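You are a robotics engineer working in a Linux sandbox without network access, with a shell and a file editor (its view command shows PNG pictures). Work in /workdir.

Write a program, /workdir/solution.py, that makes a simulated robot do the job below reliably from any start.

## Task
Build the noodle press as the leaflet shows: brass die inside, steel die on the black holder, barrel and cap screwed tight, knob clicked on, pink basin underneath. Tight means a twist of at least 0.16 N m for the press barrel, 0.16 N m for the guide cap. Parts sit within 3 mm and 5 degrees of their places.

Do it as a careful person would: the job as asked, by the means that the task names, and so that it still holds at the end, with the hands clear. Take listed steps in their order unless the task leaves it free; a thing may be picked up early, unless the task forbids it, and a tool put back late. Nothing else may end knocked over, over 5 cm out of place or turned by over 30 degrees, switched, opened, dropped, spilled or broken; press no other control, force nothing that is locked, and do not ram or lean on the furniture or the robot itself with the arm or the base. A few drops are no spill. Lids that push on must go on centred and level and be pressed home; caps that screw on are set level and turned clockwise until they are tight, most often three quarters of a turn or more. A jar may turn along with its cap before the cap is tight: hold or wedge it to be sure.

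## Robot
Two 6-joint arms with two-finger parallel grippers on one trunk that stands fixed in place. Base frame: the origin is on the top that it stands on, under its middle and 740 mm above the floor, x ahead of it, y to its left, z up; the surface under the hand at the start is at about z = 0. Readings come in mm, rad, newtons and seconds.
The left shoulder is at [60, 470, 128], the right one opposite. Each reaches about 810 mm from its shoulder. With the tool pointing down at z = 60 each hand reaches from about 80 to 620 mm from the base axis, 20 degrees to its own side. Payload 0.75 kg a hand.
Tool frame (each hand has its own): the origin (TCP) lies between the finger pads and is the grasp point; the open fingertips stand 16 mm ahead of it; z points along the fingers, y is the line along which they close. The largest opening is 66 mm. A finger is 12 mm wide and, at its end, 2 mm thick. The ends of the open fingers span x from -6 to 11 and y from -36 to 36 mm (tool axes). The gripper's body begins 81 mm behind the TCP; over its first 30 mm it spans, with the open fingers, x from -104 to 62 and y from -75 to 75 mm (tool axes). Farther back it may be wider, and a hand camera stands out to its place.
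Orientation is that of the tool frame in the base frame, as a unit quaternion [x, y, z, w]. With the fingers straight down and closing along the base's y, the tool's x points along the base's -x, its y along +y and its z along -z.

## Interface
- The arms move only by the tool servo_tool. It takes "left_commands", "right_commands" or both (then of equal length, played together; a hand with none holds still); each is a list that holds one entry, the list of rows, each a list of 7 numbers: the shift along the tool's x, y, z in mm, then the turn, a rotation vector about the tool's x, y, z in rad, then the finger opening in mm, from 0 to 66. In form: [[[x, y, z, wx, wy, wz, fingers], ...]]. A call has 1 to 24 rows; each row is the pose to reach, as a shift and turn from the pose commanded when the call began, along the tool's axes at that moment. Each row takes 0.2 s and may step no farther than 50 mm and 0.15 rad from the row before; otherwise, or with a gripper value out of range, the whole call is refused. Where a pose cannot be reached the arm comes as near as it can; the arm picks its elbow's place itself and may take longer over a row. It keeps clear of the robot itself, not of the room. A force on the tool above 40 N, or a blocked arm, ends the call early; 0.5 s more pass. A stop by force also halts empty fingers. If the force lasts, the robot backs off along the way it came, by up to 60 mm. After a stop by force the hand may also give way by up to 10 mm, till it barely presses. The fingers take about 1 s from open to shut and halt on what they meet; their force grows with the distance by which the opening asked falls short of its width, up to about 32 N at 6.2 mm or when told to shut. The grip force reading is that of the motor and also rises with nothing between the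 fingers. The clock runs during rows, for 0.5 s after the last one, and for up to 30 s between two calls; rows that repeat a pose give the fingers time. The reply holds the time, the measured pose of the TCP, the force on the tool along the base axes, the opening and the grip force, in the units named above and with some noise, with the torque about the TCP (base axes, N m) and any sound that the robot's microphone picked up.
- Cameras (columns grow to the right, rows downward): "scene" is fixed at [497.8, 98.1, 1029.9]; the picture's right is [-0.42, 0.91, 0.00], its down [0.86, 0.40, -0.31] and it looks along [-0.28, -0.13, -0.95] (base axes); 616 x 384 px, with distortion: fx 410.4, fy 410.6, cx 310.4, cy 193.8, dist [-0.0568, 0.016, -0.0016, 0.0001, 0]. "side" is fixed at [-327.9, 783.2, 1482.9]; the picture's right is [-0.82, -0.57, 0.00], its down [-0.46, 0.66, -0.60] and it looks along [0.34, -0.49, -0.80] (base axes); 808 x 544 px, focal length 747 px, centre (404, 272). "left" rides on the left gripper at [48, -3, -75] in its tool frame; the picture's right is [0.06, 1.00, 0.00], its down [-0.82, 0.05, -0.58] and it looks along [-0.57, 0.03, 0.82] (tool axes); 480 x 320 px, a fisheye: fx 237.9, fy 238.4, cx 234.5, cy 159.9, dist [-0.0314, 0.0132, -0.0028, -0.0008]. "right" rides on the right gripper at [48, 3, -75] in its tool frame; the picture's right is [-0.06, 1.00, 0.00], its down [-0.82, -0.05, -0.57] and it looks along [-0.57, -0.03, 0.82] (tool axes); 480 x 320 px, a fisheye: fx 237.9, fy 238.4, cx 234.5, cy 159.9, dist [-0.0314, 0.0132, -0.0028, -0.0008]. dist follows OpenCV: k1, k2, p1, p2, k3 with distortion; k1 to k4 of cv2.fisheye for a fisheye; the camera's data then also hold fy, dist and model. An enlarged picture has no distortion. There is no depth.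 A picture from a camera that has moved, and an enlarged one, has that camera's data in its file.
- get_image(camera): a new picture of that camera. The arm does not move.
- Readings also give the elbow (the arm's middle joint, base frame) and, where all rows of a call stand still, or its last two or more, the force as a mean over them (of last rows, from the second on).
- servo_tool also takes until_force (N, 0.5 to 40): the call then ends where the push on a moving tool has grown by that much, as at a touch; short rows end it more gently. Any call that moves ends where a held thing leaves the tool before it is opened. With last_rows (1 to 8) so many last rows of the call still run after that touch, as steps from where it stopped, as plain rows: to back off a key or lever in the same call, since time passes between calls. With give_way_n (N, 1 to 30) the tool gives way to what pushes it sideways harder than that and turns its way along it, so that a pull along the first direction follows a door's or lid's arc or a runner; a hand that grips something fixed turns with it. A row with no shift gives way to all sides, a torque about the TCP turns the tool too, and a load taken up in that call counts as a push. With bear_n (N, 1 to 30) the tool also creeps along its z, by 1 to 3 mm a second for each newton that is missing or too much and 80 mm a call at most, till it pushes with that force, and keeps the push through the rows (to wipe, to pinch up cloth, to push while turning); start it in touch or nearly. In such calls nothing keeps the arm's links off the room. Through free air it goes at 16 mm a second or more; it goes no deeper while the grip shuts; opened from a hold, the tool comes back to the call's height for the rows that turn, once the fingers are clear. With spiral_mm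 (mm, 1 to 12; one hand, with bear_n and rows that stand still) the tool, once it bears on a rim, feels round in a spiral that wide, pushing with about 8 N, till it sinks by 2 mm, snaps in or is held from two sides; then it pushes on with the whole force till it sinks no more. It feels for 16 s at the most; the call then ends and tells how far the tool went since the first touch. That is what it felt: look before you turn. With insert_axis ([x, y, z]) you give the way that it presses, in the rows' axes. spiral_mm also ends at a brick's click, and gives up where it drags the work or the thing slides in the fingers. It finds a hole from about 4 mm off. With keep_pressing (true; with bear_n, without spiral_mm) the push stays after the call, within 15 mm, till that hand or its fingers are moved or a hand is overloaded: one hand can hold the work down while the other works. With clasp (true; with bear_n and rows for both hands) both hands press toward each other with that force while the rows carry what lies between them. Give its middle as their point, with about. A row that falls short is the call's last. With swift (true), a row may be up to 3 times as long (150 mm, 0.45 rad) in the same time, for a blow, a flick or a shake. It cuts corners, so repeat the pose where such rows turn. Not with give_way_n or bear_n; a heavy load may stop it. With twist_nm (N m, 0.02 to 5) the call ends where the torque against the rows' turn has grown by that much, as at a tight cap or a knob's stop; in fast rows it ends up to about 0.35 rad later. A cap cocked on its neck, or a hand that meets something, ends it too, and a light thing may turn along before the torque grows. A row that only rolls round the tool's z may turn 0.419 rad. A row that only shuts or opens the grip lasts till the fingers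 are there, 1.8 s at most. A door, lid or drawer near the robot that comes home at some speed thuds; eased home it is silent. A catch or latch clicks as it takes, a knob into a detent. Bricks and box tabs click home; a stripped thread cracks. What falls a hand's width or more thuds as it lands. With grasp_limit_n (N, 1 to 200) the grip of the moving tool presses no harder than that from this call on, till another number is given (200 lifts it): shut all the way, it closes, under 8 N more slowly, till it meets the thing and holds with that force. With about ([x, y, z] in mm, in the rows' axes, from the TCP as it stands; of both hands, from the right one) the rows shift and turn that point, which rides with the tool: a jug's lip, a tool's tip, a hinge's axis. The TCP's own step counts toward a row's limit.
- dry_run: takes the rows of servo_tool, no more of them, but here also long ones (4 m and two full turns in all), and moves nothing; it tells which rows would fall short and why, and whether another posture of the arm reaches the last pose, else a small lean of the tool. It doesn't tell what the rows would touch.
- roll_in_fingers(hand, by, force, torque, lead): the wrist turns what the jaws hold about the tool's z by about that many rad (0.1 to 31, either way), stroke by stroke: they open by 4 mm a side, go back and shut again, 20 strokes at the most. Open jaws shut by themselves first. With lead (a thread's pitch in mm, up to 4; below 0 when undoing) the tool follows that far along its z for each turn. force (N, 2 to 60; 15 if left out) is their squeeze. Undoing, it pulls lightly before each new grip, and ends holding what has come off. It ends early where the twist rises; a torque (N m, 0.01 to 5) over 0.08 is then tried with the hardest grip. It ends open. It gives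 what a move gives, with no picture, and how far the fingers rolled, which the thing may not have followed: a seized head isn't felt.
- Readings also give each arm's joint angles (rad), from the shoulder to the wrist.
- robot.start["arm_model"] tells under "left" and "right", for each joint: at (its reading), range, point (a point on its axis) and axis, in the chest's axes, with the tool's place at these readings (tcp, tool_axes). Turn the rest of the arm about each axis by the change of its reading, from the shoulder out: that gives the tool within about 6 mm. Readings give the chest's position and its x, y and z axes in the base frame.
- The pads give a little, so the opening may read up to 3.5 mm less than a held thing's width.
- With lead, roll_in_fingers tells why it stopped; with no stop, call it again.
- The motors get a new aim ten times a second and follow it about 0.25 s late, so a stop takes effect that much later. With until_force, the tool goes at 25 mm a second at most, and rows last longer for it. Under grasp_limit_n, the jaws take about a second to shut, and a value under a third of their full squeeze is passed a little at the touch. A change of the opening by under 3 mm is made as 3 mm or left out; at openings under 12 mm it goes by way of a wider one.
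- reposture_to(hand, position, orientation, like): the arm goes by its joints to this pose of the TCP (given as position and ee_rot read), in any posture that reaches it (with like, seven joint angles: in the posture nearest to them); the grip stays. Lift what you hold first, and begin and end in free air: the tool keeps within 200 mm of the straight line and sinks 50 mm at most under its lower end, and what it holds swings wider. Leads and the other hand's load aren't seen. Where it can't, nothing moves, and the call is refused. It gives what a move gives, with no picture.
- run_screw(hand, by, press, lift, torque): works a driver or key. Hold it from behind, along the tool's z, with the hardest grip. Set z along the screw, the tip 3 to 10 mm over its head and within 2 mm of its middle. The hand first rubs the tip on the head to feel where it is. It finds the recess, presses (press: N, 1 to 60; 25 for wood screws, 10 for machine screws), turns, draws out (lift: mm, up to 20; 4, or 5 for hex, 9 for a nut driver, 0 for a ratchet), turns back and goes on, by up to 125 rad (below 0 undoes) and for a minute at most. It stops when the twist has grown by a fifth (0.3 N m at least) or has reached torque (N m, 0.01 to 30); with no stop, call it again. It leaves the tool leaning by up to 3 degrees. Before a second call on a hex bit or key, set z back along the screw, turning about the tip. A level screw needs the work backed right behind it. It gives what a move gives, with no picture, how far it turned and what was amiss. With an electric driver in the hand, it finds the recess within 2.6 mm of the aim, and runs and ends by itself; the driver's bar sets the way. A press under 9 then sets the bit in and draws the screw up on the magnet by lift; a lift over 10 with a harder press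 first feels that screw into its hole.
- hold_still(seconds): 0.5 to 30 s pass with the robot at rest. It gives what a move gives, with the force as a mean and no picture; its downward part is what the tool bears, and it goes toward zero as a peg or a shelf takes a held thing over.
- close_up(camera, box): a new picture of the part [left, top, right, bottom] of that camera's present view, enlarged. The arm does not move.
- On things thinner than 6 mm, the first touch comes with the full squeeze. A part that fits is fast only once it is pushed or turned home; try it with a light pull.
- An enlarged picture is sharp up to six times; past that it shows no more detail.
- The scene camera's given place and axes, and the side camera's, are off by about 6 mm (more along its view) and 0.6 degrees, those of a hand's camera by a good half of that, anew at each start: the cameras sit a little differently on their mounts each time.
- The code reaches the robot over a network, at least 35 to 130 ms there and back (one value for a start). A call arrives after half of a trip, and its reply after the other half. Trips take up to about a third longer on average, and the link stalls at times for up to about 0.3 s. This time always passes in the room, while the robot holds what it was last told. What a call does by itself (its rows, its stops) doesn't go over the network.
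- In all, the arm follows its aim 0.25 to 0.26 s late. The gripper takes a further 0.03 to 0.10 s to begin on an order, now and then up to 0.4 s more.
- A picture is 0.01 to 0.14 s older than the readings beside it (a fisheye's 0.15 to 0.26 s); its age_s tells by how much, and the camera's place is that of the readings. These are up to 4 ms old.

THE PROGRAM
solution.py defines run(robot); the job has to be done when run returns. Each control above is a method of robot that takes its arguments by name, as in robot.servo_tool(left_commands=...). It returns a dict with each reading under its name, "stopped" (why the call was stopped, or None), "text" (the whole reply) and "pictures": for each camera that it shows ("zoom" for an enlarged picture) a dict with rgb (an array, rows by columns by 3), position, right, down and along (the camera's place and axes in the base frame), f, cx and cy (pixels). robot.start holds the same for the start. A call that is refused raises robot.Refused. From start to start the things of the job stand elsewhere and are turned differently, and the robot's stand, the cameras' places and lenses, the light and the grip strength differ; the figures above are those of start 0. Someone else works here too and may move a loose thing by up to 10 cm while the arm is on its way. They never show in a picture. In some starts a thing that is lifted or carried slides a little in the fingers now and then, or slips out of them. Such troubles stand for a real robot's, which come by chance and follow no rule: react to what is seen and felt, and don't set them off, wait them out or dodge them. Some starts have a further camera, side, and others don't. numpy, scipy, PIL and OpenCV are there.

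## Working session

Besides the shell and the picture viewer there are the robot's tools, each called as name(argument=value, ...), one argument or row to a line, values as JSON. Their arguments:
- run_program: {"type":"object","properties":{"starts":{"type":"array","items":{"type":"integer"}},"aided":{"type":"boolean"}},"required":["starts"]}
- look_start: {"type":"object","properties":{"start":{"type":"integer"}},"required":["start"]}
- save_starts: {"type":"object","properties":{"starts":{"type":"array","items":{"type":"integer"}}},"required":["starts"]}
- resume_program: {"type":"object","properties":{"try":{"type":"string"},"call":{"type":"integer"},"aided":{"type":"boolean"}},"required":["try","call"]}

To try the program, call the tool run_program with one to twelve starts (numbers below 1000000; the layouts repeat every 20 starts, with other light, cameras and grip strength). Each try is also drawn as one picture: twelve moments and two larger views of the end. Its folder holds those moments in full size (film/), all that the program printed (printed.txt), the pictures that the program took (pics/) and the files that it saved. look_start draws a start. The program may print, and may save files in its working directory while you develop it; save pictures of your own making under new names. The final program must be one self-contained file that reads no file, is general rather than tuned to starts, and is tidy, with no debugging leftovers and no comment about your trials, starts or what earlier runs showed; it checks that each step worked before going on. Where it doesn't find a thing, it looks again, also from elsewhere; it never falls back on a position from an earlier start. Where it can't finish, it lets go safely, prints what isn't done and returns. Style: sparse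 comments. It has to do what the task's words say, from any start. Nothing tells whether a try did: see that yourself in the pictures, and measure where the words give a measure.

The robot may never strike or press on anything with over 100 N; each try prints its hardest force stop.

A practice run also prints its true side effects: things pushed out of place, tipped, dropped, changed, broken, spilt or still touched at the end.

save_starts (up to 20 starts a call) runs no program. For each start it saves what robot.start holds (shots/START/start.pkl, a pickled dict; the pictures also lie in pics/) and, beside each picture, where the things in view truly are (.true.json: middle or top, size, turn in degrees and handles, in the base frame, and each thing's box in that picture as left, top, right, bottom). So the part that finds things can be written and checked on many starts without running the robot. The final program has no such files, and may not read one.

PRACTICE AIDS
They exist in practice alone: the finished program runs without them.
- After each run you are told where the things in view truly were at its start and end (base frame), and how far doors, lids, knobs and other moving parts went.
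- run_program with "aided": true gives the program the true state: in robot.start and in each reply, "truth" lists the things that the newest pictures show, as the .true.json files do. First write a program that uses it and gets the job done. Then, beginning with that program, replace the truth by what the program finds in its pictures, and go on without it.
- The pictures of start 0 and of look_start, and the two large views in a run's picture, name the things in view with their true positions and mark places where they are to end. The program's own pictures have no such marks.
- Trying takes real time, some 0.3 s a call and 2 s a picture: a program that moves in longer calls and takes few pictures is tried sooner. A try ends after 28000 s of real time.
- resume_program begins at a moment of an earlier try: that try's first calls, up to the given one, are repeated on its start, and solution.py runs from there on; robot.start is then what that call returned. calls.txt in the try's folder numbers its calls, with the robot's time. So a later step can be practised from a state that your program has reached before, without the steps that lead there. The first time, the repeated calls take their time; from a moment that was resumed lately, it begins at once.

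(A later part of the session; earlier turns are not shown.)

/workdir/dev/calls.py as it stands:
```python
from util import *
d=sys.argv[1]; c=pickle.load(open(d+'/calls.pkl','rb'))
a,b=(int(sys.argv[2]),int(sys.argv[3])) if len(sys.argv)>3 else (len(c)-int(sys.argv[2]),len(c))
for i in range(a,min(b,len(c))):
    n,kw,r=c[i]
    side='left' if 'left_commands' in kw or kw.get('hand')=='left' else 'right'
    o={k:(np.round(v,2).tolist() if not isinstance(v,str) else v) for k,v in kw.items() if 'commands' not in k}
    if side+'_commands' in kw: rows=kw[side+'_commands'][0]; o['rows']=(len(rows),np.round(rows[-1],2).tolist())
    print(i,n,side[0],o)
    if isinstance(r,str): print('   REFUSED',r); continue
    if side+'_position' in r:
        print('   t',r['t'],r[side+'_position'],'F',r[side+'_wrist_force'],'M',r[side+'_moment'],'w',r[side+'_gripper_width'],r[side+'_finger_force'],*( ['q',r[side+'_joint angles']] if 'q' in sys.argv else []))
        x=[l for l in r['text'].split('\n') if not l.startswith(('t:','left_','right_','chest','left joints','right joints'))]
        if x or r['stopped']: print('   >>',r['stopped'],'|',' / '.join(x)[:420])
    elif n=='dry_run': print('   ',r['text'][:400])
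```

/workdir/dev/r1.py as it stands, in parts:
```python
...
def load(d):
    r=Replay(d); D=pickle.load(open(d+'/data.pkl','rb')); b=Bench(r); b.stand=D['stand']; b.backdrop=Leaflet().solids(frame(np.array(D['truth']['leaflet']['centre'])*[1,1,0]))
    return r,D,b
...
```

```bash
cd /workdir; grep -v -E "recognise|see stand|sight" runs/029_start42/log.txt | cut -c1-150 | sed -n '7,200p'
```

```text
88 PLAN basin left 1.45 17.00
91 measure basin 1.00 [-0.55  0.61 -0.39] [-0.37 -0.07 -0.  ] #88
94 measure basin 0.97 [ 0.31 -0.25 -0.04] [-0.33 -0.2  -0.  ] #89
97 measure basin 0.93 [0.02 0.02 0.34] [-0.39 -0.11 -0.  ] #90
98 gripped 3.20 32.90 [-0.01  0.36  0.1 ]
101 measure basin 0.83 [ 2.71 -1.61 -2.16] [ 1.94 -1.19 -0.02] #91
104 measure basin 0.88 [0.04 0.06 0.05] [ 0.17 -0.05 -0.  ] #93
111 measure basin 0.82 [-0.01  0.06 -0.39] [0.26 0.11 0.  ] #95
111 off [ 0.36  0.03 -1.97] 0.64
112 seated None [ 0.86 -0.85 -0.03] [-1.6, 1.3, 1.0]
114 measure basin 0.81 [-0.12 -0.06  0.33] [-0.48  0.23 -0.  ] #97
114 seated [ 0.75 -1.16 -0.18] 0.52
119 measure basin 0.81 [-0.22  0.3  -0.64] [ 0.13  0.06 -0.  ] #99
119 inspect basin [ 0.32 -0.89 -0.62] 0.37
120 TRUTH {'name': 'noodle basin', 'centre': [268.0, 9.0, 28.0], 'yaw': 66.0, 'tilt': 0, 'foot_top_z': [4.0, 51.0]}
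120 PLAN steel die right 0.11 10.00
124 measure steel die 0.93 [-0.36  4.2  -2.13] [-0.17  0.14 -0.  ] #100
127 measure steel die 0.94 [ 0.02 -0.2   0.94] [ 0.03 -0.11  0.  ] #101
130 measure steel die 0.97 [0.02 0.15 0.31] [ 0.13 -0.35  0.  ] #102
132 gripped 40.40 32.80 [ 0.15  0.32 -0.49]
135 measure steel die 0.99 [ 0.47 -0.1  -0.2 ] [ 0.27 -0.41 -0.  ] #103
138 measure steel die 0.98 [ 0.42 -0.39  0.07] [-0.3  -0.19  0.  ] #105
143 measure steel die 0.98 [-0.34  0.28 -0.03] [0.02 0.01 0.  ] #107
143 off [-2.17 -1.88 -0.83] 0.20
152 measure steel die 0.98 [-0.05  0.08  0.05] [-0.01  0.07 -0.  ] #109
152 off [1.04 0.81 1.07] 0.39
159 measure steel die 0.99 [-0.02 -0.13  0.07] [ 0.    0.03 -0.  ] #111
159 off [-0.53 -0.82  0.96] 0.66
169 measure steel die 0.98 [ 0.02  0.01 -0.03] [-0.02 -0.05  0.  ] #113
169 off [ 0.22 -0.9  -1.65] 0.23
178 measure steel die 0.99 [-0.02 -0.    0.14] [ 0.05 -0.01  0.  ] #115
178 off [-0.81 -0.83 -1.16] 0.05
186 seated None [0.35 1.61 2.54] [1.1, 1.0, 5.1]
188 measure steel die 0.99 [ 0.02 -0.09 -0.13] [-0.08  0.   -0.  ] #117
188 seated [0.02 1.24 2.54] 0.35
193 measure steel die 0.97 [-0.22  0.12 -2.78] [-0.76 -0.13 -0.  ] #119
193 inspect steel die [ 0.2   1.32 -0.3 ] 0.53
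194 TRUTH {'name': 'coarse die', 'centre': [302.0, -97.0, 21.0], 'yaw': 140.0, 'tilt': 0, 'foot_top_z': [13.0, 28.0]}
194 PLAN brass die right 0.48 10.00
197 measure brass die 0.99 [-1.1   0.64 -1.76] [-0.13  0.1   0.  ] #120
200 measure brass die 1.00 [ 1.48 -0.8   0.72] [-0.1   0.07  0.  ] #121
203 measure brass die 0.99 [-0.7   0.61  0.29] [ 0.09  0.13 -0.  ] #122
204 gripped 40.40 32.70 [-0.39  0.07  0.26]
207 measure brass die 1.00 [ 0.11 -1.82 -0.28] [-0.35  0.23  0.  ] #123
210 measure brass die 0.99 [0.03 0.86 0.49] [ 0.05  0.35 -0.  ] #125
215 measure brass die 0.99 [-0.76 -0.67 -0.35] [ 0.02 -0.   -0.  ] #127
215 off [ 0.15  0.19 -3.59] 0.18
225 measure brass die 0.99 [ 0.02  0.05 -0.08] [-0.   -0.03  0.  ] #129
225 off [ 0.98 -2.6   1.56] 0.21
235 measure brass die 0.99 [ 0.03 -0.04  0.09] [-0.03 -0.   -0.  ] #131
235 off [ 0.31 -1.17 -1.32] 0.54
245 measure brass die 0.98 [-0.02 -0.    0.03] [0.03 0.04 0.  ] #133
245 off [ 1.57 -0.65 -0.84] 0.62
250 measure brass die 1.00 [ 0.    0.04 -0.12] [-0.01 -0.05  0.  ] #135
250 off [-0.64 -0.18 -0.89] 0.14
251 seated None [1.41 0.17 1.19] [0.5, 0.5, 0.3]
253 measure brass die 0.96 [ 0.03 -0.05  0.08] [-0.45 -0.18 -0.  ] #137
253 seated [ 1.22 -0.24  1.89] 0.22
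258 measure brass die 0.97 [-3.17  0.46 -1.74] [-0.12  0.34 -0.  ] #139
258 inspect brass die [-1.26  0.34 -0.14] 0.18
259 TRUTH {'name': 'fine die', 'centre': [266.0, 10.0, 96.0], 'yaw': 29.0, 'tilt': 0, 'foot_top_z': [88.0, 103.0]}
259 PLAN barrel left 0.99 80.00
264 measure barrel 0.19 [  1.01 -10.1    7.46] [ 0.33 -0.29 -5.44] #140
264 TROUBLE the barrel is not where it was
265 TRUTH {'name': 'press barrel', 'centre': [288.0, 176.0, 28.0], 'yaw': -91.0, 'tilt': 93, 'foot_top_z': [-8.0, 63.0]}
269 PLAN barrel left 0.98 80.00
272 measure barrel 0.67 [0.16 0.69 0.89] [-0.02 -0.32  0.17] #144
275 measure barrel 0.66 [-0.92  0.08  0.64] [-0.   -0.33 -0.11] #145
278 measure barrel 0.69 [ 0.19 -0.   -0.56] [-0.01 -0.14  0.04] #146
283 gripped 48.90 32.90 [ 1.51  0.04 -0.05]
286 measure barrel 0.70 [0.45 1.18 0.41] [ 0.04  1.53 -0.36] #147
290 measure barrel 0.74 [-0.29 -0.29  0.  ] [ 1.14 -1.14 -0.01] #149
294 measure barrel 0.73 [ 0.26  0.12 -0.12] [-0.7   1.14 -0.  ] #151
294 off [-1.78  0.4  -0.31] 1.07
301 measure barrel 0.71 [-0.03  0.01  0.03] [-0.16  0.16  0.  ] #153
301 off [-1.75  0.04 -2.92] 0.39
305 measure barrel 0.69 [-0.12  0.13 -0.09] [-0.2 -0.4 -0. ] #155
305 off [-1.42  0.29 -0.29] 0.40
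311 measure barrel 0.72 [ 0.16 -0.13  0.09] [0.19 0.36 0.  ] #157
311 off [-0.86  0.1  -0.8 ] 0.25
314 measure barrel 0.71 [-0.19  0.13 -0.03] [-0.37 -0.39 -0.  ] #159
314 off [-0.92  0.11 -0.73] 0.59
319 seated None [ 0.64 -0.81  1.87] [-3.8, 3.8, -1.0]
321 measure barrel 0.73 [ 0.61  0.65 -0.03] [ 0.45 -0.62  0.  ] #161
321 seated [0.26 0.21 0.93] 0.38
326 measure barrel 0.76 [-1.12  1.15 -0.93] [0.22 0.01 0.  ] #163
326 inspect barrel [0.58 1.49 0.9 ] 0.45
327 TRUTH {'name': 'press barrel', 'centre': [267.0, 10.0, 134.0], 'yaw': -62.0, 'tilt': 0, 'foot_top_z': [92.0, 177.0]}
327 strokes left 0.00 -270.00 -510.00
331 measure barrel 0.63 [ 0.05  1.08 -0.97] [-0.67 -0.67  0.  ] #165
335 measure barrel 0.62 [-0.34 -0.74 -1.1 ] [ 0.46  0.14 -0.  ] #167
341 stroke 0 90.84 48.20 -509.74 -0.14 [1.1, -2.7, -4.9] None
347 measure barrel 0.68 [ 0.12 -1.03  1.99] [ 1.02  0.24 -0.  ] #169
351 stroke 1 91.50 48.40 -509.68 -0.11 [4.1, -7.2, -0.7] None
357 measure barrel 0.70 [ 0.52 -0.93 -0.14] [ 1.02  0.3  -0.  ] #171
364 stroke 2 90.03 48.40 -509.71 -0.13 [4.8, -8.7, 1.9] None
370 measure barrel 0.66 [ 0.61 -0.96  0.07] [ 1.05  0.31 -0.  ] #173
375 stroke 3 88.78 48.40 -509.71 -0.15 [3.2, -6.4, -0.1] None
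381 measure barrel 0.67 [ 1.04 -1.53 -0.15] [ 0.98  0.41 -0.  ] #175
385   >> stopped in row 19 (left hand): the torque grew by the amount asked; the commanded pose is now the measured one stopped in row 19 (left hand):
385 stroke 4 87.30 48.40 -393.06 0.25 [1.8, -0.3, 0.4] stopped in row 19 (left hand): the torque grew by the amount asked; the commanded pose is now t
386 retight -0.75
391 measure barrel 0.61 [-0.51  0.15  0.17] [-0.6  -0.68  0.  ] #177
391 height 86.79
392 TRUTH {'name': 'press barrel', 'centre': [267.0, 10.0, 128.0], 'yaw': -62.0, 'tilt': 0, 'foot_top_z': [86.0, 171.0]}
392 PLAN plunger right 0.31 25.00
397 measure plunger 0.85 [-4.49  4.49  2.82] [ 0.49 -0.07  0.  ] #178
400 measure plunger 0.82 [ 0.53 -1.01  0.14] [0.17 0.21 0.  ] #179
402 measure plunger 0.81 [ 0.49 -0.52 -0.35] [0.04 0.68 0.  ] #180
407 gripped 10.80 32.90 [-0.73 -0.63 -0.54]
409 measure plunger 0.84 [0.48 0.03 0.22] [-0.56  0.7   0.02] #181
412 measure plunger 0.86 [ 0.08 -0.59  0.84] [ 0.02  0.08 -0.  ] #183
416 measure plunger 0.81 [ 0.03  0.03 -0.03] [-0.28 -0.05 -0.  ] #185
416 off [-0.66 -0.84 -1.04] 1.11
418 measure plunger 0.80 [-0.04  0.    0.37] [-0.3  -0.07 -0.  ] #187
418 off [-1.03  0.18 -0.61] 0.67
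427 measure plunger 0.81 [-0.03 -0.12 -0.59] [ 0.48  0.3  -0.  ] #189
427 off [ 1.59 -1.55  0.1 ] 0.55
436 measure plunger 0.83 [ 0.11 -0.07  0.78] [-0.36 -0.04  0.  ] #191
436 off [-1.19 -2.08  3.89] 0.36
444 measure plunger 0.81 [-0.03 -0.   -0.21] [ 0.08  0.02 -0.  ] #193
444 off [-0.75 -0.8   1.73] 0.19
454 seated None [1.59 2.6  5.47] [-1.9, -3.6, 0.6]
455 measure plunger 0.79 [ 0.09  0.31 -4.34] [-1.59 -0.57 -0.02] #195
455 seated [-0.54  2.87 -0.67] 0.95
460 measure plunger 0.87 [ 0.04 -1.86  0.62] [ 0.41  0.71 -0.01] #197
460 inspect plunger [-1.28  0.77 -0.41] 0.55
461 TRUTH {'name': 'press plunger', 'centre': [266.0, 10.0, 166.0], 'yaw': -36.0, 'tilt': 0, 'foot_top_z': [103.0, 228.0]}
461 PLAN cap right 2.00 20.00
465 measure cap 0.82 [0.34 2.37 1.83] [0.16 0.41 0.  ] #198
468 measure cap 0.95 [-0.38  0.76 -0.73] [-0.16  0.09  0.  ] #199
471 measure cap 0.90 [0.59 0.16 0.32] [-1.01 -0.13  0.  ] #200
473 gripped 58.20 32.90 [ 0.82  0.62 -0.38]
476 measure cap 0.18 [ 0.03 -1.8  -0.72] [1.75 0.44 0.01] #201
477 measure cap 0.67 [ 5.98  1.15 -0.4 ] [-0.85 -2.15 -0.01] #202
480 measure cap 0.76 [ 0.16  0.13 -0.04] [-1.59  1.   -0.02] #204
484 measure cap 0.75 [-0.01 -0.32 -0.06] [-0.13  0.36 -0.  ] #206
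484 off [ 0.34  1.37 -1.77] 0.73
488 measure cap 0.70 [0.02 0.32 0.16] [ 0.46  0.45 -0.01] #208
488 off [-0.78 -3.65 -2.33] 1.27
497 measure cap 0.75 [-0.02 -0.01 -0.07] [-0.36 -0.2   0.  ] #210
497 off [-0.27 -0.67  1.2 ] 0.43
507 measure cap 0.74 [ 0.02 -0.12  0.  ] [ 0.06  0.17 -0.  ] #212
507 off [-0.94 -0.4   1.67] 0.34
517 measure cap 0.77 [-0.01  0.12 -0.18] [-1.92 -0.17  0.01] #214
517 off [-0.83  0.47  2.93] 1.70
524 measure cap 0.77 [ 0.07 -0.08  0.04] [1.89 0.15 0.01] #216
524 off [0.82 0.19 3.68] 2.37
528 measure cap 0.73 [-0.08  0.07  0.14] [ 0.08 -0.29  0.  ] #218
528 off [-0.04 -0.25 -1.29] 0.15
536 measure cap 0.85 [-0.05 -0.16 -0.17] [-1.17 -0.79  0.01] #220
536 off [-0.39  0.09 -1.19] 1.32
537 seated None [-1.    0.41  0.36] [-4.1, -4.2, -4.9]
539 measure cap 0.88 [-0.1   0.25 -0.26] [-1.49 -0.86 -0.01] #222
539 seated [-0.86 -0.04  0.26] 1.54
544 measure cap 0.66 [ 1.42 -0.75 -0.43] [-0.03  0.22 -0.01] #224
544 inspect cap [ 0.38 -0.7  -0.19] 1.48
545 TRUTH {'name': 'guide cap', 'centre': [267.0, 10.0, 174.0], 'yaw': -94.0, 'tilt': 0, 'foot_top_z': [163.0, 184.0]}
545 strokes left 0.00 -270.00 -510.00
550 measure cap 0.70 [0.72 0.94 1.71] [ 0.02 -0.06  0.  ] #226
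554 measure cap 0.71 [-0.34  0.37 -1.02] [-0.   -0.04  0.  ] #228
561 stroke 0 163.50 57.10 -509.50 -0.20 [2.4, -4.9, 2.3] None
567 measure cap 0.81 [-0.02 -1.58  1.31] [ 0.44 -0.04  0.  ] #230
574 stroke 1 163.48 57.10 -509.39 -0.13 [0.2, 0.8, -2.5] None
580 measure cap 0.74 [-0.37 -1.33 -0.12] [ 0.37 -0.1   0.  ] #232
587 stroke 2 162.02 57.10 -509.55 -0.17 [-2.0, 5.7, -3.0] None
593 measure cap 0.66 [-0.54  0.35 -1.23] [-0.06 -0.04  0.  ] #234
597 stroke 3 159.47 57.10 -509.59 -0.16 [2.8, -6.2, 3.5] None
603 measure cap 0.81 [-0.07 -1.26  1.7 ] [ 0.44 -0.09  0.  ] #236
607   >> stopped in row 20 (left hand): the torque grew by the amount asked; the commanded pose is now the measured one stopped in row 20 (left hand):
607 stroke 4 159.84 58.80 -401.80 0.36 [1.4, -3.0, 1.2] stopped in row 20 (left hand): the torque grew by the amount asked; the commanded pose is now 
608 retight -0.65
613 measure cap 0.66 [-0.1  -0.11 -1.67] [ 0.25 -0.03  0.  ] #238
613 height 157.44
614 TRUTH {'name': 'guide cap', 'centre': [267.0, 10.0, 168.0], 'yaw': -94.0, 'tilt': 0, 'foot_top_z': [157.0, 178.0]}
614 PLAN knob right 0.53 20.00
620 measure knob 0.98 [-0.24  0.03 -2.61] [ 0.49 -0.2   0.  ] #239
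623 measure knob 0.98 [ 0.18 -0.47  0.82] [ 0.14 -0.15  0.  ] #240
626 measure knob 0.98 [ 0.5  -0.    0.55] [ 0.2  -0.22 -0.  ] #241
627 gripped 44.50 33.20 [ 0.68 -0.38  0.54]
630 measure knob 0.99 [-0.    0.06 -0.24] [ 0.37 -0.11  0.  ] #242
633 measure knob 0.99 [-0.02 -0.13  0.1 ] [ 0.02  0.16 -0.  ] #244
637 measure knob 0.99 [ 0.04  0.02 -0.06] [-0.02  0.    0.  ] #246
637 off [-0.43  0.09  0.04] 0.05
638 seated None [0.07 0.59 0.26] [-2.1, -5.7, -2.2]
640 measure knob 0.99 [ 0.01 -0.05  0.03] [-0.07 -0.03 -0.  ] #248
640 seated [-0.57  0.33  0.47] 0.44
641   >> None the right tool went since the first touch: [0.0, 0.7, -0.7]
641 press None [ 0.54  2.62 -0.79] [-4.1, -7.0, 7.2]
643 measure knob 0.99 [-0.02 -0.22  0.54] [-2.19  0.3  -0.02] #250
648 measure knob 0.98 [-0.63 -2.19  0.5 ] [-1.4   1.15  0.01] #252
648 inspect knob [0.4  1.28 0.27] 0.16
649 TRUTH {'name': 'wooden knob', 'centre': [268.0, 10.0, 232.0], 'yaw': 118.0, 'tilt': 0, 'foot_top_z': [214.0, 250.0]}
651 END cpu 42.35
```

```bash
cd /workdir && python - <<'EOF'
import pickle
c=pickle.load(open('runs/029_start42/calls.pkl','rb'))
print(c[641][1].keys(), c[641][2]['text'])
ks=set()
for n,kw,r in c:
    if isinstance(r,dict): ks|=set(r)
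print(ks)
EOF
python dev/calls.py runs/029_start42 636 647 | cut -c1-200; ls runs/029_start42 | grep -v '^o0' ; ls runs/029_start42/film; tail -5 runs/029_start42/calls.txt
```

```text
dict_keys(['right_commands', 'bear_n', 'spiral_mm', 'insert_axis']) t: 826.8
left_position: [291.8, 452.2, 299.2]
left_ee_rot: [-0.009, 1.0, -0.022, -0.001]
left_wrist_force: [-0.4, 0.7, -0.3]
left_mean force: [-0.72, 0.4, -0.61]
left_moment: [-0.02, -0.01, -0.04]
left_gripper_width: 66.0
left_finger_force: 0.0
left_joint angles: [0.04, -0.393, 0.0, 1.724, 0.045, 1.808, 0.066]
left_elbow: [-0.0, 472.1, 428.1]
right_position: [270.0, 7.6, 245.2]
right_ee_rot: [0.742, -0.646, -0.132, -0.118]
right_wrist_force: [-4.1, -7.0, 7.2]
right_mean force: [-0.07, 0.75, 11.44]
right_moment: [0.02, 0.02, -0.13]
right_gripper_width: 44.5
right_finger_force: 32.5
right_joint angles: [1.079, 0.384, 0.0, 1.025, 0.206, 1.442, -0.628]
right_elbow: [138.9, -322.1, 384.0]
right joints allow a turn about the tool's z of: [3.665, -2.269]
the right tool went since the first touch: [0.0, 0.7, -0.7]
chest position: [-0.0, 0.0, 128.2]
chest axes: [[1.0, 0.0, 0.0001], [0.0, 1.0, 0.0], [-0.0001, 0.0, 1.0]]
{'left_joint angles', '5.72 times; it has an f, cx and cy of its own', '5.93 times; it has an f, cx and cy of its own', '4.35 times; it has an f, cx and cy of its own', '3.70 times; it has an f, cx and cy of its own', '3.38 times; it has an f, cx and cy of its own', '4.31 times; it has an f, cx and cy of its own', '2.77 times; it has an f, cx and cy of its own', '3.11 times; it has an f, cx and cy of its own', '1.37 times; it has an f, cx and cy of its own', 'right_ee_rot', 'right_joint angles', '2.86 times; it has an f, cx and cy of its own', "right joints allow a turn about the tool's z of", '2.19 times; it has an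 f, cx and cy of its own', '3.35 times; it has an f, cx and cy of its own', '5.96 times; it has an f, cx and cy of its own', '2.52 times; it has an f, cx and cy of its own', 'right_mean force', '0.67 times; it has an f, cx and cy of its own', '2.44 times; it has an f, cx and cy of its own', '2.29 times; it has an f, cx and cy of its own', 'text', '3.06 times; it has an f, cx and cy of its own', '2.11 times; it has an f, cx and cy of its own', '1.30 times; it has an f, cx and cy of its own', '4.86 times; it has an f, cx and cy of its own', '1.12 times; it has an f, cx and cy of its own', '2.88 times; it has an f, cx and cy of its own', 'stopped in row 19 (left hand)', '0.47 times; it has an f, cx and cy of its own', '1.24 times; it has an f, cx and cy of its own', 'left_gripper_width', '2.17 times; it has an f, cx and cy of its own', '4.27 times; it has an f, cx and cy of its own', '5.22 times; it has an f, cx and cy of its own', '3.07 times; it has an f, cx and cy of its own', '1.11 times; it has an f, cx and cy of its own', '2.07 times; it has an f, cx and cy of its own', '4.18 times; it has an f, cx and cy of its own', 'right_finger_force', '3.05 times; it has an f, cx and cy of its own', '1.84 times; it has an f, cx and cy of its own', '2.30 times; it has an f, cx and cy of its own', '5.98 times; it has an f, cx and cy of its own', '2.05 times; it has an f, cx and cy of its own', '1.31 times; it has an f, cx and cy of its own', '1.59 times; it has an f, cx and cy of its own', '5.51 times; it has an f, cx and cy of its own', 'arm_model', '2.08 times; it has an f, cx and cy of its own', '2.34 times; it has an f, cx and cy of its own', 'chest axes', '2.32 times; it has an f, cx and cy of its own', '3.01 times; it has an f, cx and cy of its own', '1.40 times; it has an f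, cx and cy of its own', '2.51 times; it has an f, cx and cy of its own', 'the right tool went since the first touch', '2.76 times; it has an f, cx and cy of its own', '1.66 times; it has an f, cx and cy of its own', '2.09 times; it has an f, cx and cy of its own', 't', 'right_gripper_width', 'right_wrist_force', 'truth', '5.94 times; it has an f, cx and cy of its own', 'stopped', '4.25 times; it has an f, cx and cy of its own', "left joints allow a turn about the tool's z of", 'pictures', '1.38 times; it has an f, cx and cy of its own', '2.72 times; it has an f, cx and cy of its own', 'taken', '1.29 times; it has an f, cx and cy of its own', '2.10 times; it has an f, cx and cy of its own', 'left_position', 'stopped in row 20 (left hand)', '5.92 times; it has an f, cx and cy of its own', '1.96 times; it has an f, cx and cy of its own', '5.99 times; it has an f, cx and cy of its own', '2.75 times; it has an f, cx and cy of its own', 'right_elbow', '3.09 times; it has an f, cx and cy of its own', 'left_elbow', 'right_position', '3.04 times; it has an f, cx and cy of its own', 'left_ee_rot', '3.37 times; it has an f, cx and cy of its own', '6.00 times; it has an f, cx and cy of its own', '2.89 times; it has an f, cx and cy of its own', 'left_moment', '3.14 times; it has an f, cx and cy of its own', 'left_mean force', '3.59 times; it has an f, cx and cy of its own', 'left_finger_force', '4.63 times; it has an f, cx and cy of its own', '2.96 times; it has an f, cx and cy of its own', '1.70 times; it has an f, cx and cy of its own', '1.44 times; it has an f, cx and cy of its own', 'right_moment', 'chest position', 'left_wrist_force', '2.38 times; it has an f, cx and cy of its own', '5.95 times; it has an f, cx and cy of its own', '1.34 times; it has an f, cx and cy of its own',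 '5.67 times; it has an f, cx and cy of its own'}
636 get_image r {'camera': 'right'}
637 close_up r {'camera': 'right', 'box': [156.8, 39.97, 308.14, 191.31]}
638 servo_tool r {'rows': (11, [8.88, 0.36, 22.44, -0.0, 0.01, 0.0, 0.0])}
   t 809.3 [269.7, 6.6, 246.1] F [-2.1, -5.7, -2.2] M [0.2, 0.07, -0.01] w 44.5 32.6
639 get_image r {'camera': 'right'}
640 close_up r {'camera': 'right', 'box': [156.74, 39.94, 307.99, 191.2]}
641 servo_tool r {'bear_n': 25, 'spiral_mm': 3, 'insert_axis': [0.35, -0.0, 0.94], 'rows': (3, [0.0, 0.0, 0.0, 0.0, 0.0, 0.0, 0.0])}
   t 826.8 [270.0, 7.6, 245.2] F [-4.1, -7.0, 7.2] M [0.02, 0.02, -0.13] w 44.5 32.5
   >> None | the right tool went since the first touch: [0.0, 0.7, -0.7]
642 get_image r {'camera': 'right'}
643 close_up r {'camera': 'right', 'box': [156.68, 39.85, 308.02, 191.2]}
644 servo_tool r {'rows': (4, [-1.08, -0.26, -0.6, 0.02, -0.03, 0.0, 0.0])}
   t 828.5 [270.2, 9.0, 245.1] F [1.9, 2.6, 14.3] M [-0.18, 0.14, 0.01] w 44.5 33.1
645 servo_tool r {'rows': (2, [0.0, 0.0, 0.0, 0.0, 0.0, 0.0, 60.0])}
   t 830.9 [270.6, 8.7, 245.4] F [0.2, 0.1, 0.8] M [0.01, 0.06, 0.02] w 59.5 0.0
646 servo_tool r {'rows': (6, [0.42, -0.67, -29.57, 0.02, -0.03, -0.0, 60.0])}
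   t 832.6 [274.0, -1.3, 254.6] F [3.9, 7.6, 4.1] M [-0.15, 0.02, -0.05] w 59.5 0.0
calls.pkl
calls.txt
film
film.png
log.txt
pics
printed.txt
solution.py
00_0s.png
01_38s.png
02_87s.png
03_120s.png
04_180s.png
05_245s.png
06_348s.png
07_460s.png
08_561s.png
09_638s.png
10_779s.png
11_839s.png
647 832.7 s get_image
648 832.9 s close_up
649 833.0 s get_image
650 838.0 s servo_tool
651 839.1 s servo_tool
```

View /workdir/runs/029_start42/film.png

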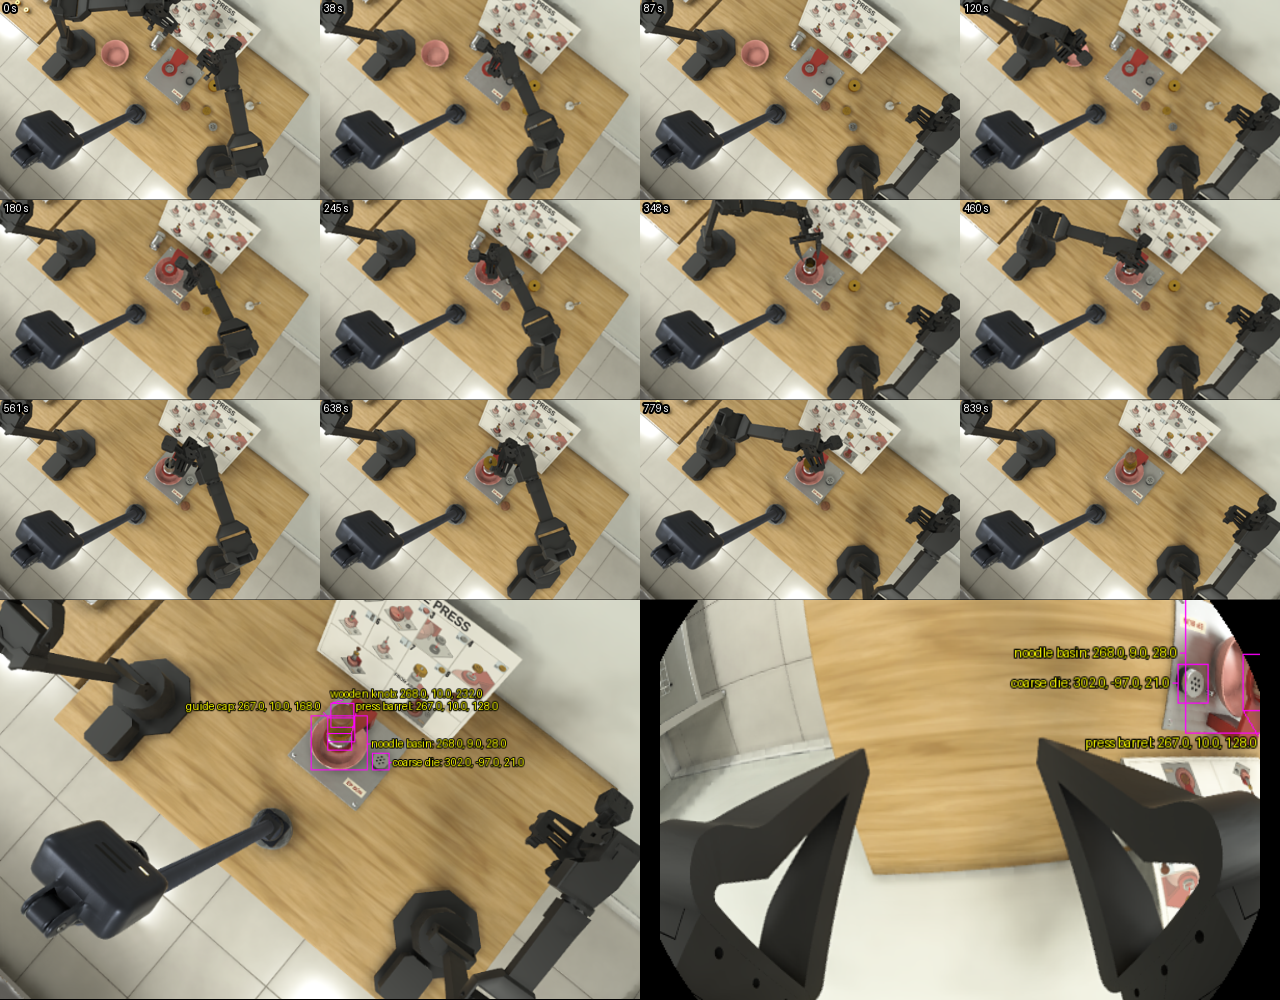

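```bash
cd /workdir && cat > solution.py <<'EOF'
import numpy as np
def said(r): return " / ".join(l for l in r["text"].split("\n") if not l.startswith(("t:", "left_", "right_", "chest", "left joints", "right joints")))[:300]
def run(robot):
    down=np.array([0.35,0,0.94])
    for k in range(12):
        r=robot.servo_tool(right_commands=[[[*(down*1.5),0,0,0,0]]*3])
        print(k,r["t"],r["right_position"],r["right_mean force"],r["stopped"],said(r))
        if r["stopped"]: break
    r=robot.get_image(camera="scene")
    print([(t["name"],t["foot_top_z"]) for t in r["truth"] if "knob" in t["name"] or "plun" in t["name"]])
    r=robot.servo_tool(right_commands=[[[*(-down*a),0,0,0,0] for a in (8,16,24,32,32,32)]])
    print(k,r["t"],r["right_position"],r["right_mean force"],r["stopped"],said(r))
    r=robot.get_image(camera="scene")
    print([(t["name"],t["foot_top_z"]) for t in r["truth"] if "knob" in t["name"] or "plun" in t["name"]])
EOF
```

```text
(no output)
```

resume_program(
  try="029_start42",
  call=638,
  aided=true,
)

```text
start 42: the program ran to its end; ended at 825 s after 15 calls; force stops 0; side effects: np knob is still touched; picture: runs/030_start42/film.png
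truly, at the start (base frame, mm): noodle basin middle [166.0, 277.0, 24.0], turned 54.0 degrees; fine die middle [237.0, -256.0, 8.0], turned -46.0 degrees; coarse die middle [195.0, -329.0, 8.0], turned 96.0 degrees; press plunger middle [395.0, -408.0, 63.0], turned -138.0 degrees; press barrel middle [355.0, 160.0, 27.0], turned -172.0 degrees; guide cap middle [361.0, -208.0, 11.0], turned -104.0 degrees; wooden knob middle [186.0, -160.0, 18.0], turned 131.0 degrees; leaflet middle [531.0, 10.0, 133.0], turned -90.0 degrees
truly, at the end (base frame, mm): noodle basin middle [268.0, 9.0, 28.0], turned 66.0 degrees; fine die middle [266.0, 10.0, 96.0], turned 29.0 degrees; coarse die middle [302.0, -97.0, 21.0], turned 140.0 degrees; press plunger middle [267.0, 10.0, 166.0], turned -36.0 degrees; press barrel middle [267.0, 10.0, 128.0], turned -62.0 degrees; guide cap middle [267.0, 10.0, 168.0], turned -94.0 degrees; wooden knob middle [267.0, 9.0, 244.0], turned 121.0 degrees; leaflet middle [531.0, 10.0, 133.0], turned -90.0 degrees
0 810.5 [270.0, 6.8, 246.2] [1.05, 2.71, 4.27] None 
1 811.6 [270.0, 7.1, 246.1] [3.83, 7.48, 8.94] None 
2 812.8 [270.0, 7.1, 246.0] [3.84, 7.49, 10.18] None 
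3 813.9 [270.0, 7.1, 246.0] [3.81, 7.05, 10.73] None 
4 815.1 [270.1, 7.4, 246.0] [3.52, 6.78, 11.31] None 
5 816.2 [270.0, 7.4, 245.9] [3.1, 6.09, 12.17] None 
6 817.4 [270.0, 7.4, 245.9] [2.85, 6.01, 12.48] None 
7 818.5 [269.9, 7.9, 245.7] [2.09, 4.61, 12.7] None 
8 819.7 [269.9, 7.9, 245.7] [2.56, 5.05, 14.02] None 
9 820.8 [269.9, 8.0, 245.6] [2.54, 4.51, 15.03] None 
10 822.0 [269.7, 8.0, 245.6] [2.2, 4.32, 15.43] None 
11 823.1 [269.7, 8.0, 245.5] [2.38, 4.64, 15.99] None 
[('press plunger', [103.0, 228.0]), ('wooden knob', [212.0, 250.0])]
11 824.9 [269.9, 6.3, 258.6] [-5.23, -10.76, -5.59] None 
[('press plunger', [103.0, 229.0]), ('wooden knob', [225.0, 263.0])]
```

```bash
cd /workdir && cat > solution.py <<'EOF'
import numpy as np
def said(r): return " / ".join(l for l in r["text"].split("\n") if not l.startswith(("t:", "left_", "right_", "chest", "left joints", "right joints")))[:300]
def run(robot):
    down=np.array([0.35,0,0.94])
    for k in (15,20,25,30):
        r=robot.servo_tool(right_commands=[[[0,0,0,0,0,0,0]]*16],bear_n=k,insert_axis=list(down))
        print(k,r["t"],r["right_position"],r["right_mean force"],r["right_wrist_force"],r["stopped"],said(r))
        print([(t["name"],t["centre"],t["foot_top_z"]) for t in robot.get_image(camera="scene")["truth"] if "knob" in t["name"]])
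        if r["stopped"]: break
    r=robot.servo_tool(right_commands=[[[*(-down*a),0,0,0,0] for a in (8,16,24,24,24)]])
    print(k,r["t"],r["right_position"],r["right_mean force"],r["stopped"],said(r))
    r=robot.get_image(camera="scene")
    print([(t["name"],t["foot_top_z"]) for t in r["truth"] if "knob" in t["name"] or "plun" in t["name"]])
EOF
```

```text
(no output)
```

resume_program(
  try="029_start42",
  call=638,
  aided=true,
)

```text
start 42: the program ran to its end; ended at 827 s after 10 calls; force stops 0; side effects: np cap is still touched; np knob is still touched; picture: runs/031_start42/film.png
truly, at the start (base frame, mm): noodle basin middle [166.0, 277.0, 24.0], turned 54.0 degrees; fine die middle [237.0, -256.0, 8.0], turned -46.0 degrees; coarse die middle [195.0, -329.0, 8.0], turned 96.0 degrees; press plunger middle [395.0, -408.0, 63.0], turned -138.0 degrees; press barrel middle [355.0, 160.0, 27.0], turned -172.0 degrees; guide cap middle [361.0, -208.0, 11.0], turned -104.0 degrees; wooden knob middle [186.0, -160.0, 18.0], turned 131.0 degrees; leaflet middle [531.0, 10.0, 133.0], turned -90.0 degrees
truly, at the end (base frame, mm): noodle basin middle [268.0, 9.0, 28.0], turned 66.0 degrees; coarse die middle [302.0, -97.0, 21.0], turned 140.0 degrees; press plunger middle [267.0, 9.0, 166.0], turned -36.0 degrees; press barrel middle [267.0, 10.0, 128.0], turned -62.0 degrees; guide cap middle [267.0, 10.0, 168.0], turned -94.0 degrees; wooden knob middle [267.0, 7.0, 231.0], turned 120.0 degrees; leaflet middle [531.0, 10.0, 133.0], turned -90.0 degrees
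15 813.1 [268.9, 7.5, 244.4] [1.67, 3.53, 15.77] [0.0, 2.5, 18.1] None heard: snap
[('wooden knob', [266.0, 11.0, 230.0], [212.0, 249.0])]
20 816.9 [269.5, 8.5, 243.3] [2.1, 3.6, 23.65] [2.7, 3.7, 24.4] None 
[('wooden knob', [267.0, 12.0, 230.0], [212.0, 248.0])]
25 821.2 [269.9, 13.6, 194.5] [2.48, 6.43, 20.39] [2.6, 7.3, 17.4] None 
[('wooden knob', [267.0, 7.0, 231.0], [212.0, 249.0])]
30 825.0 [270.0, 15.3, 194.5] [3.54, 7.38, 32.72] [2.3, 5.3, 35.4] None 
[('wooden knob', [266.0, 7.0, 231.0], [212.0, 250.0])]
30 826.6 [270.1, 13.9, 194.3] [0.1, 4.36, 11.79] None 
[('press plunger', [103.0, 230.0]), ('wooden knob', [212.0, 250.0])]
```

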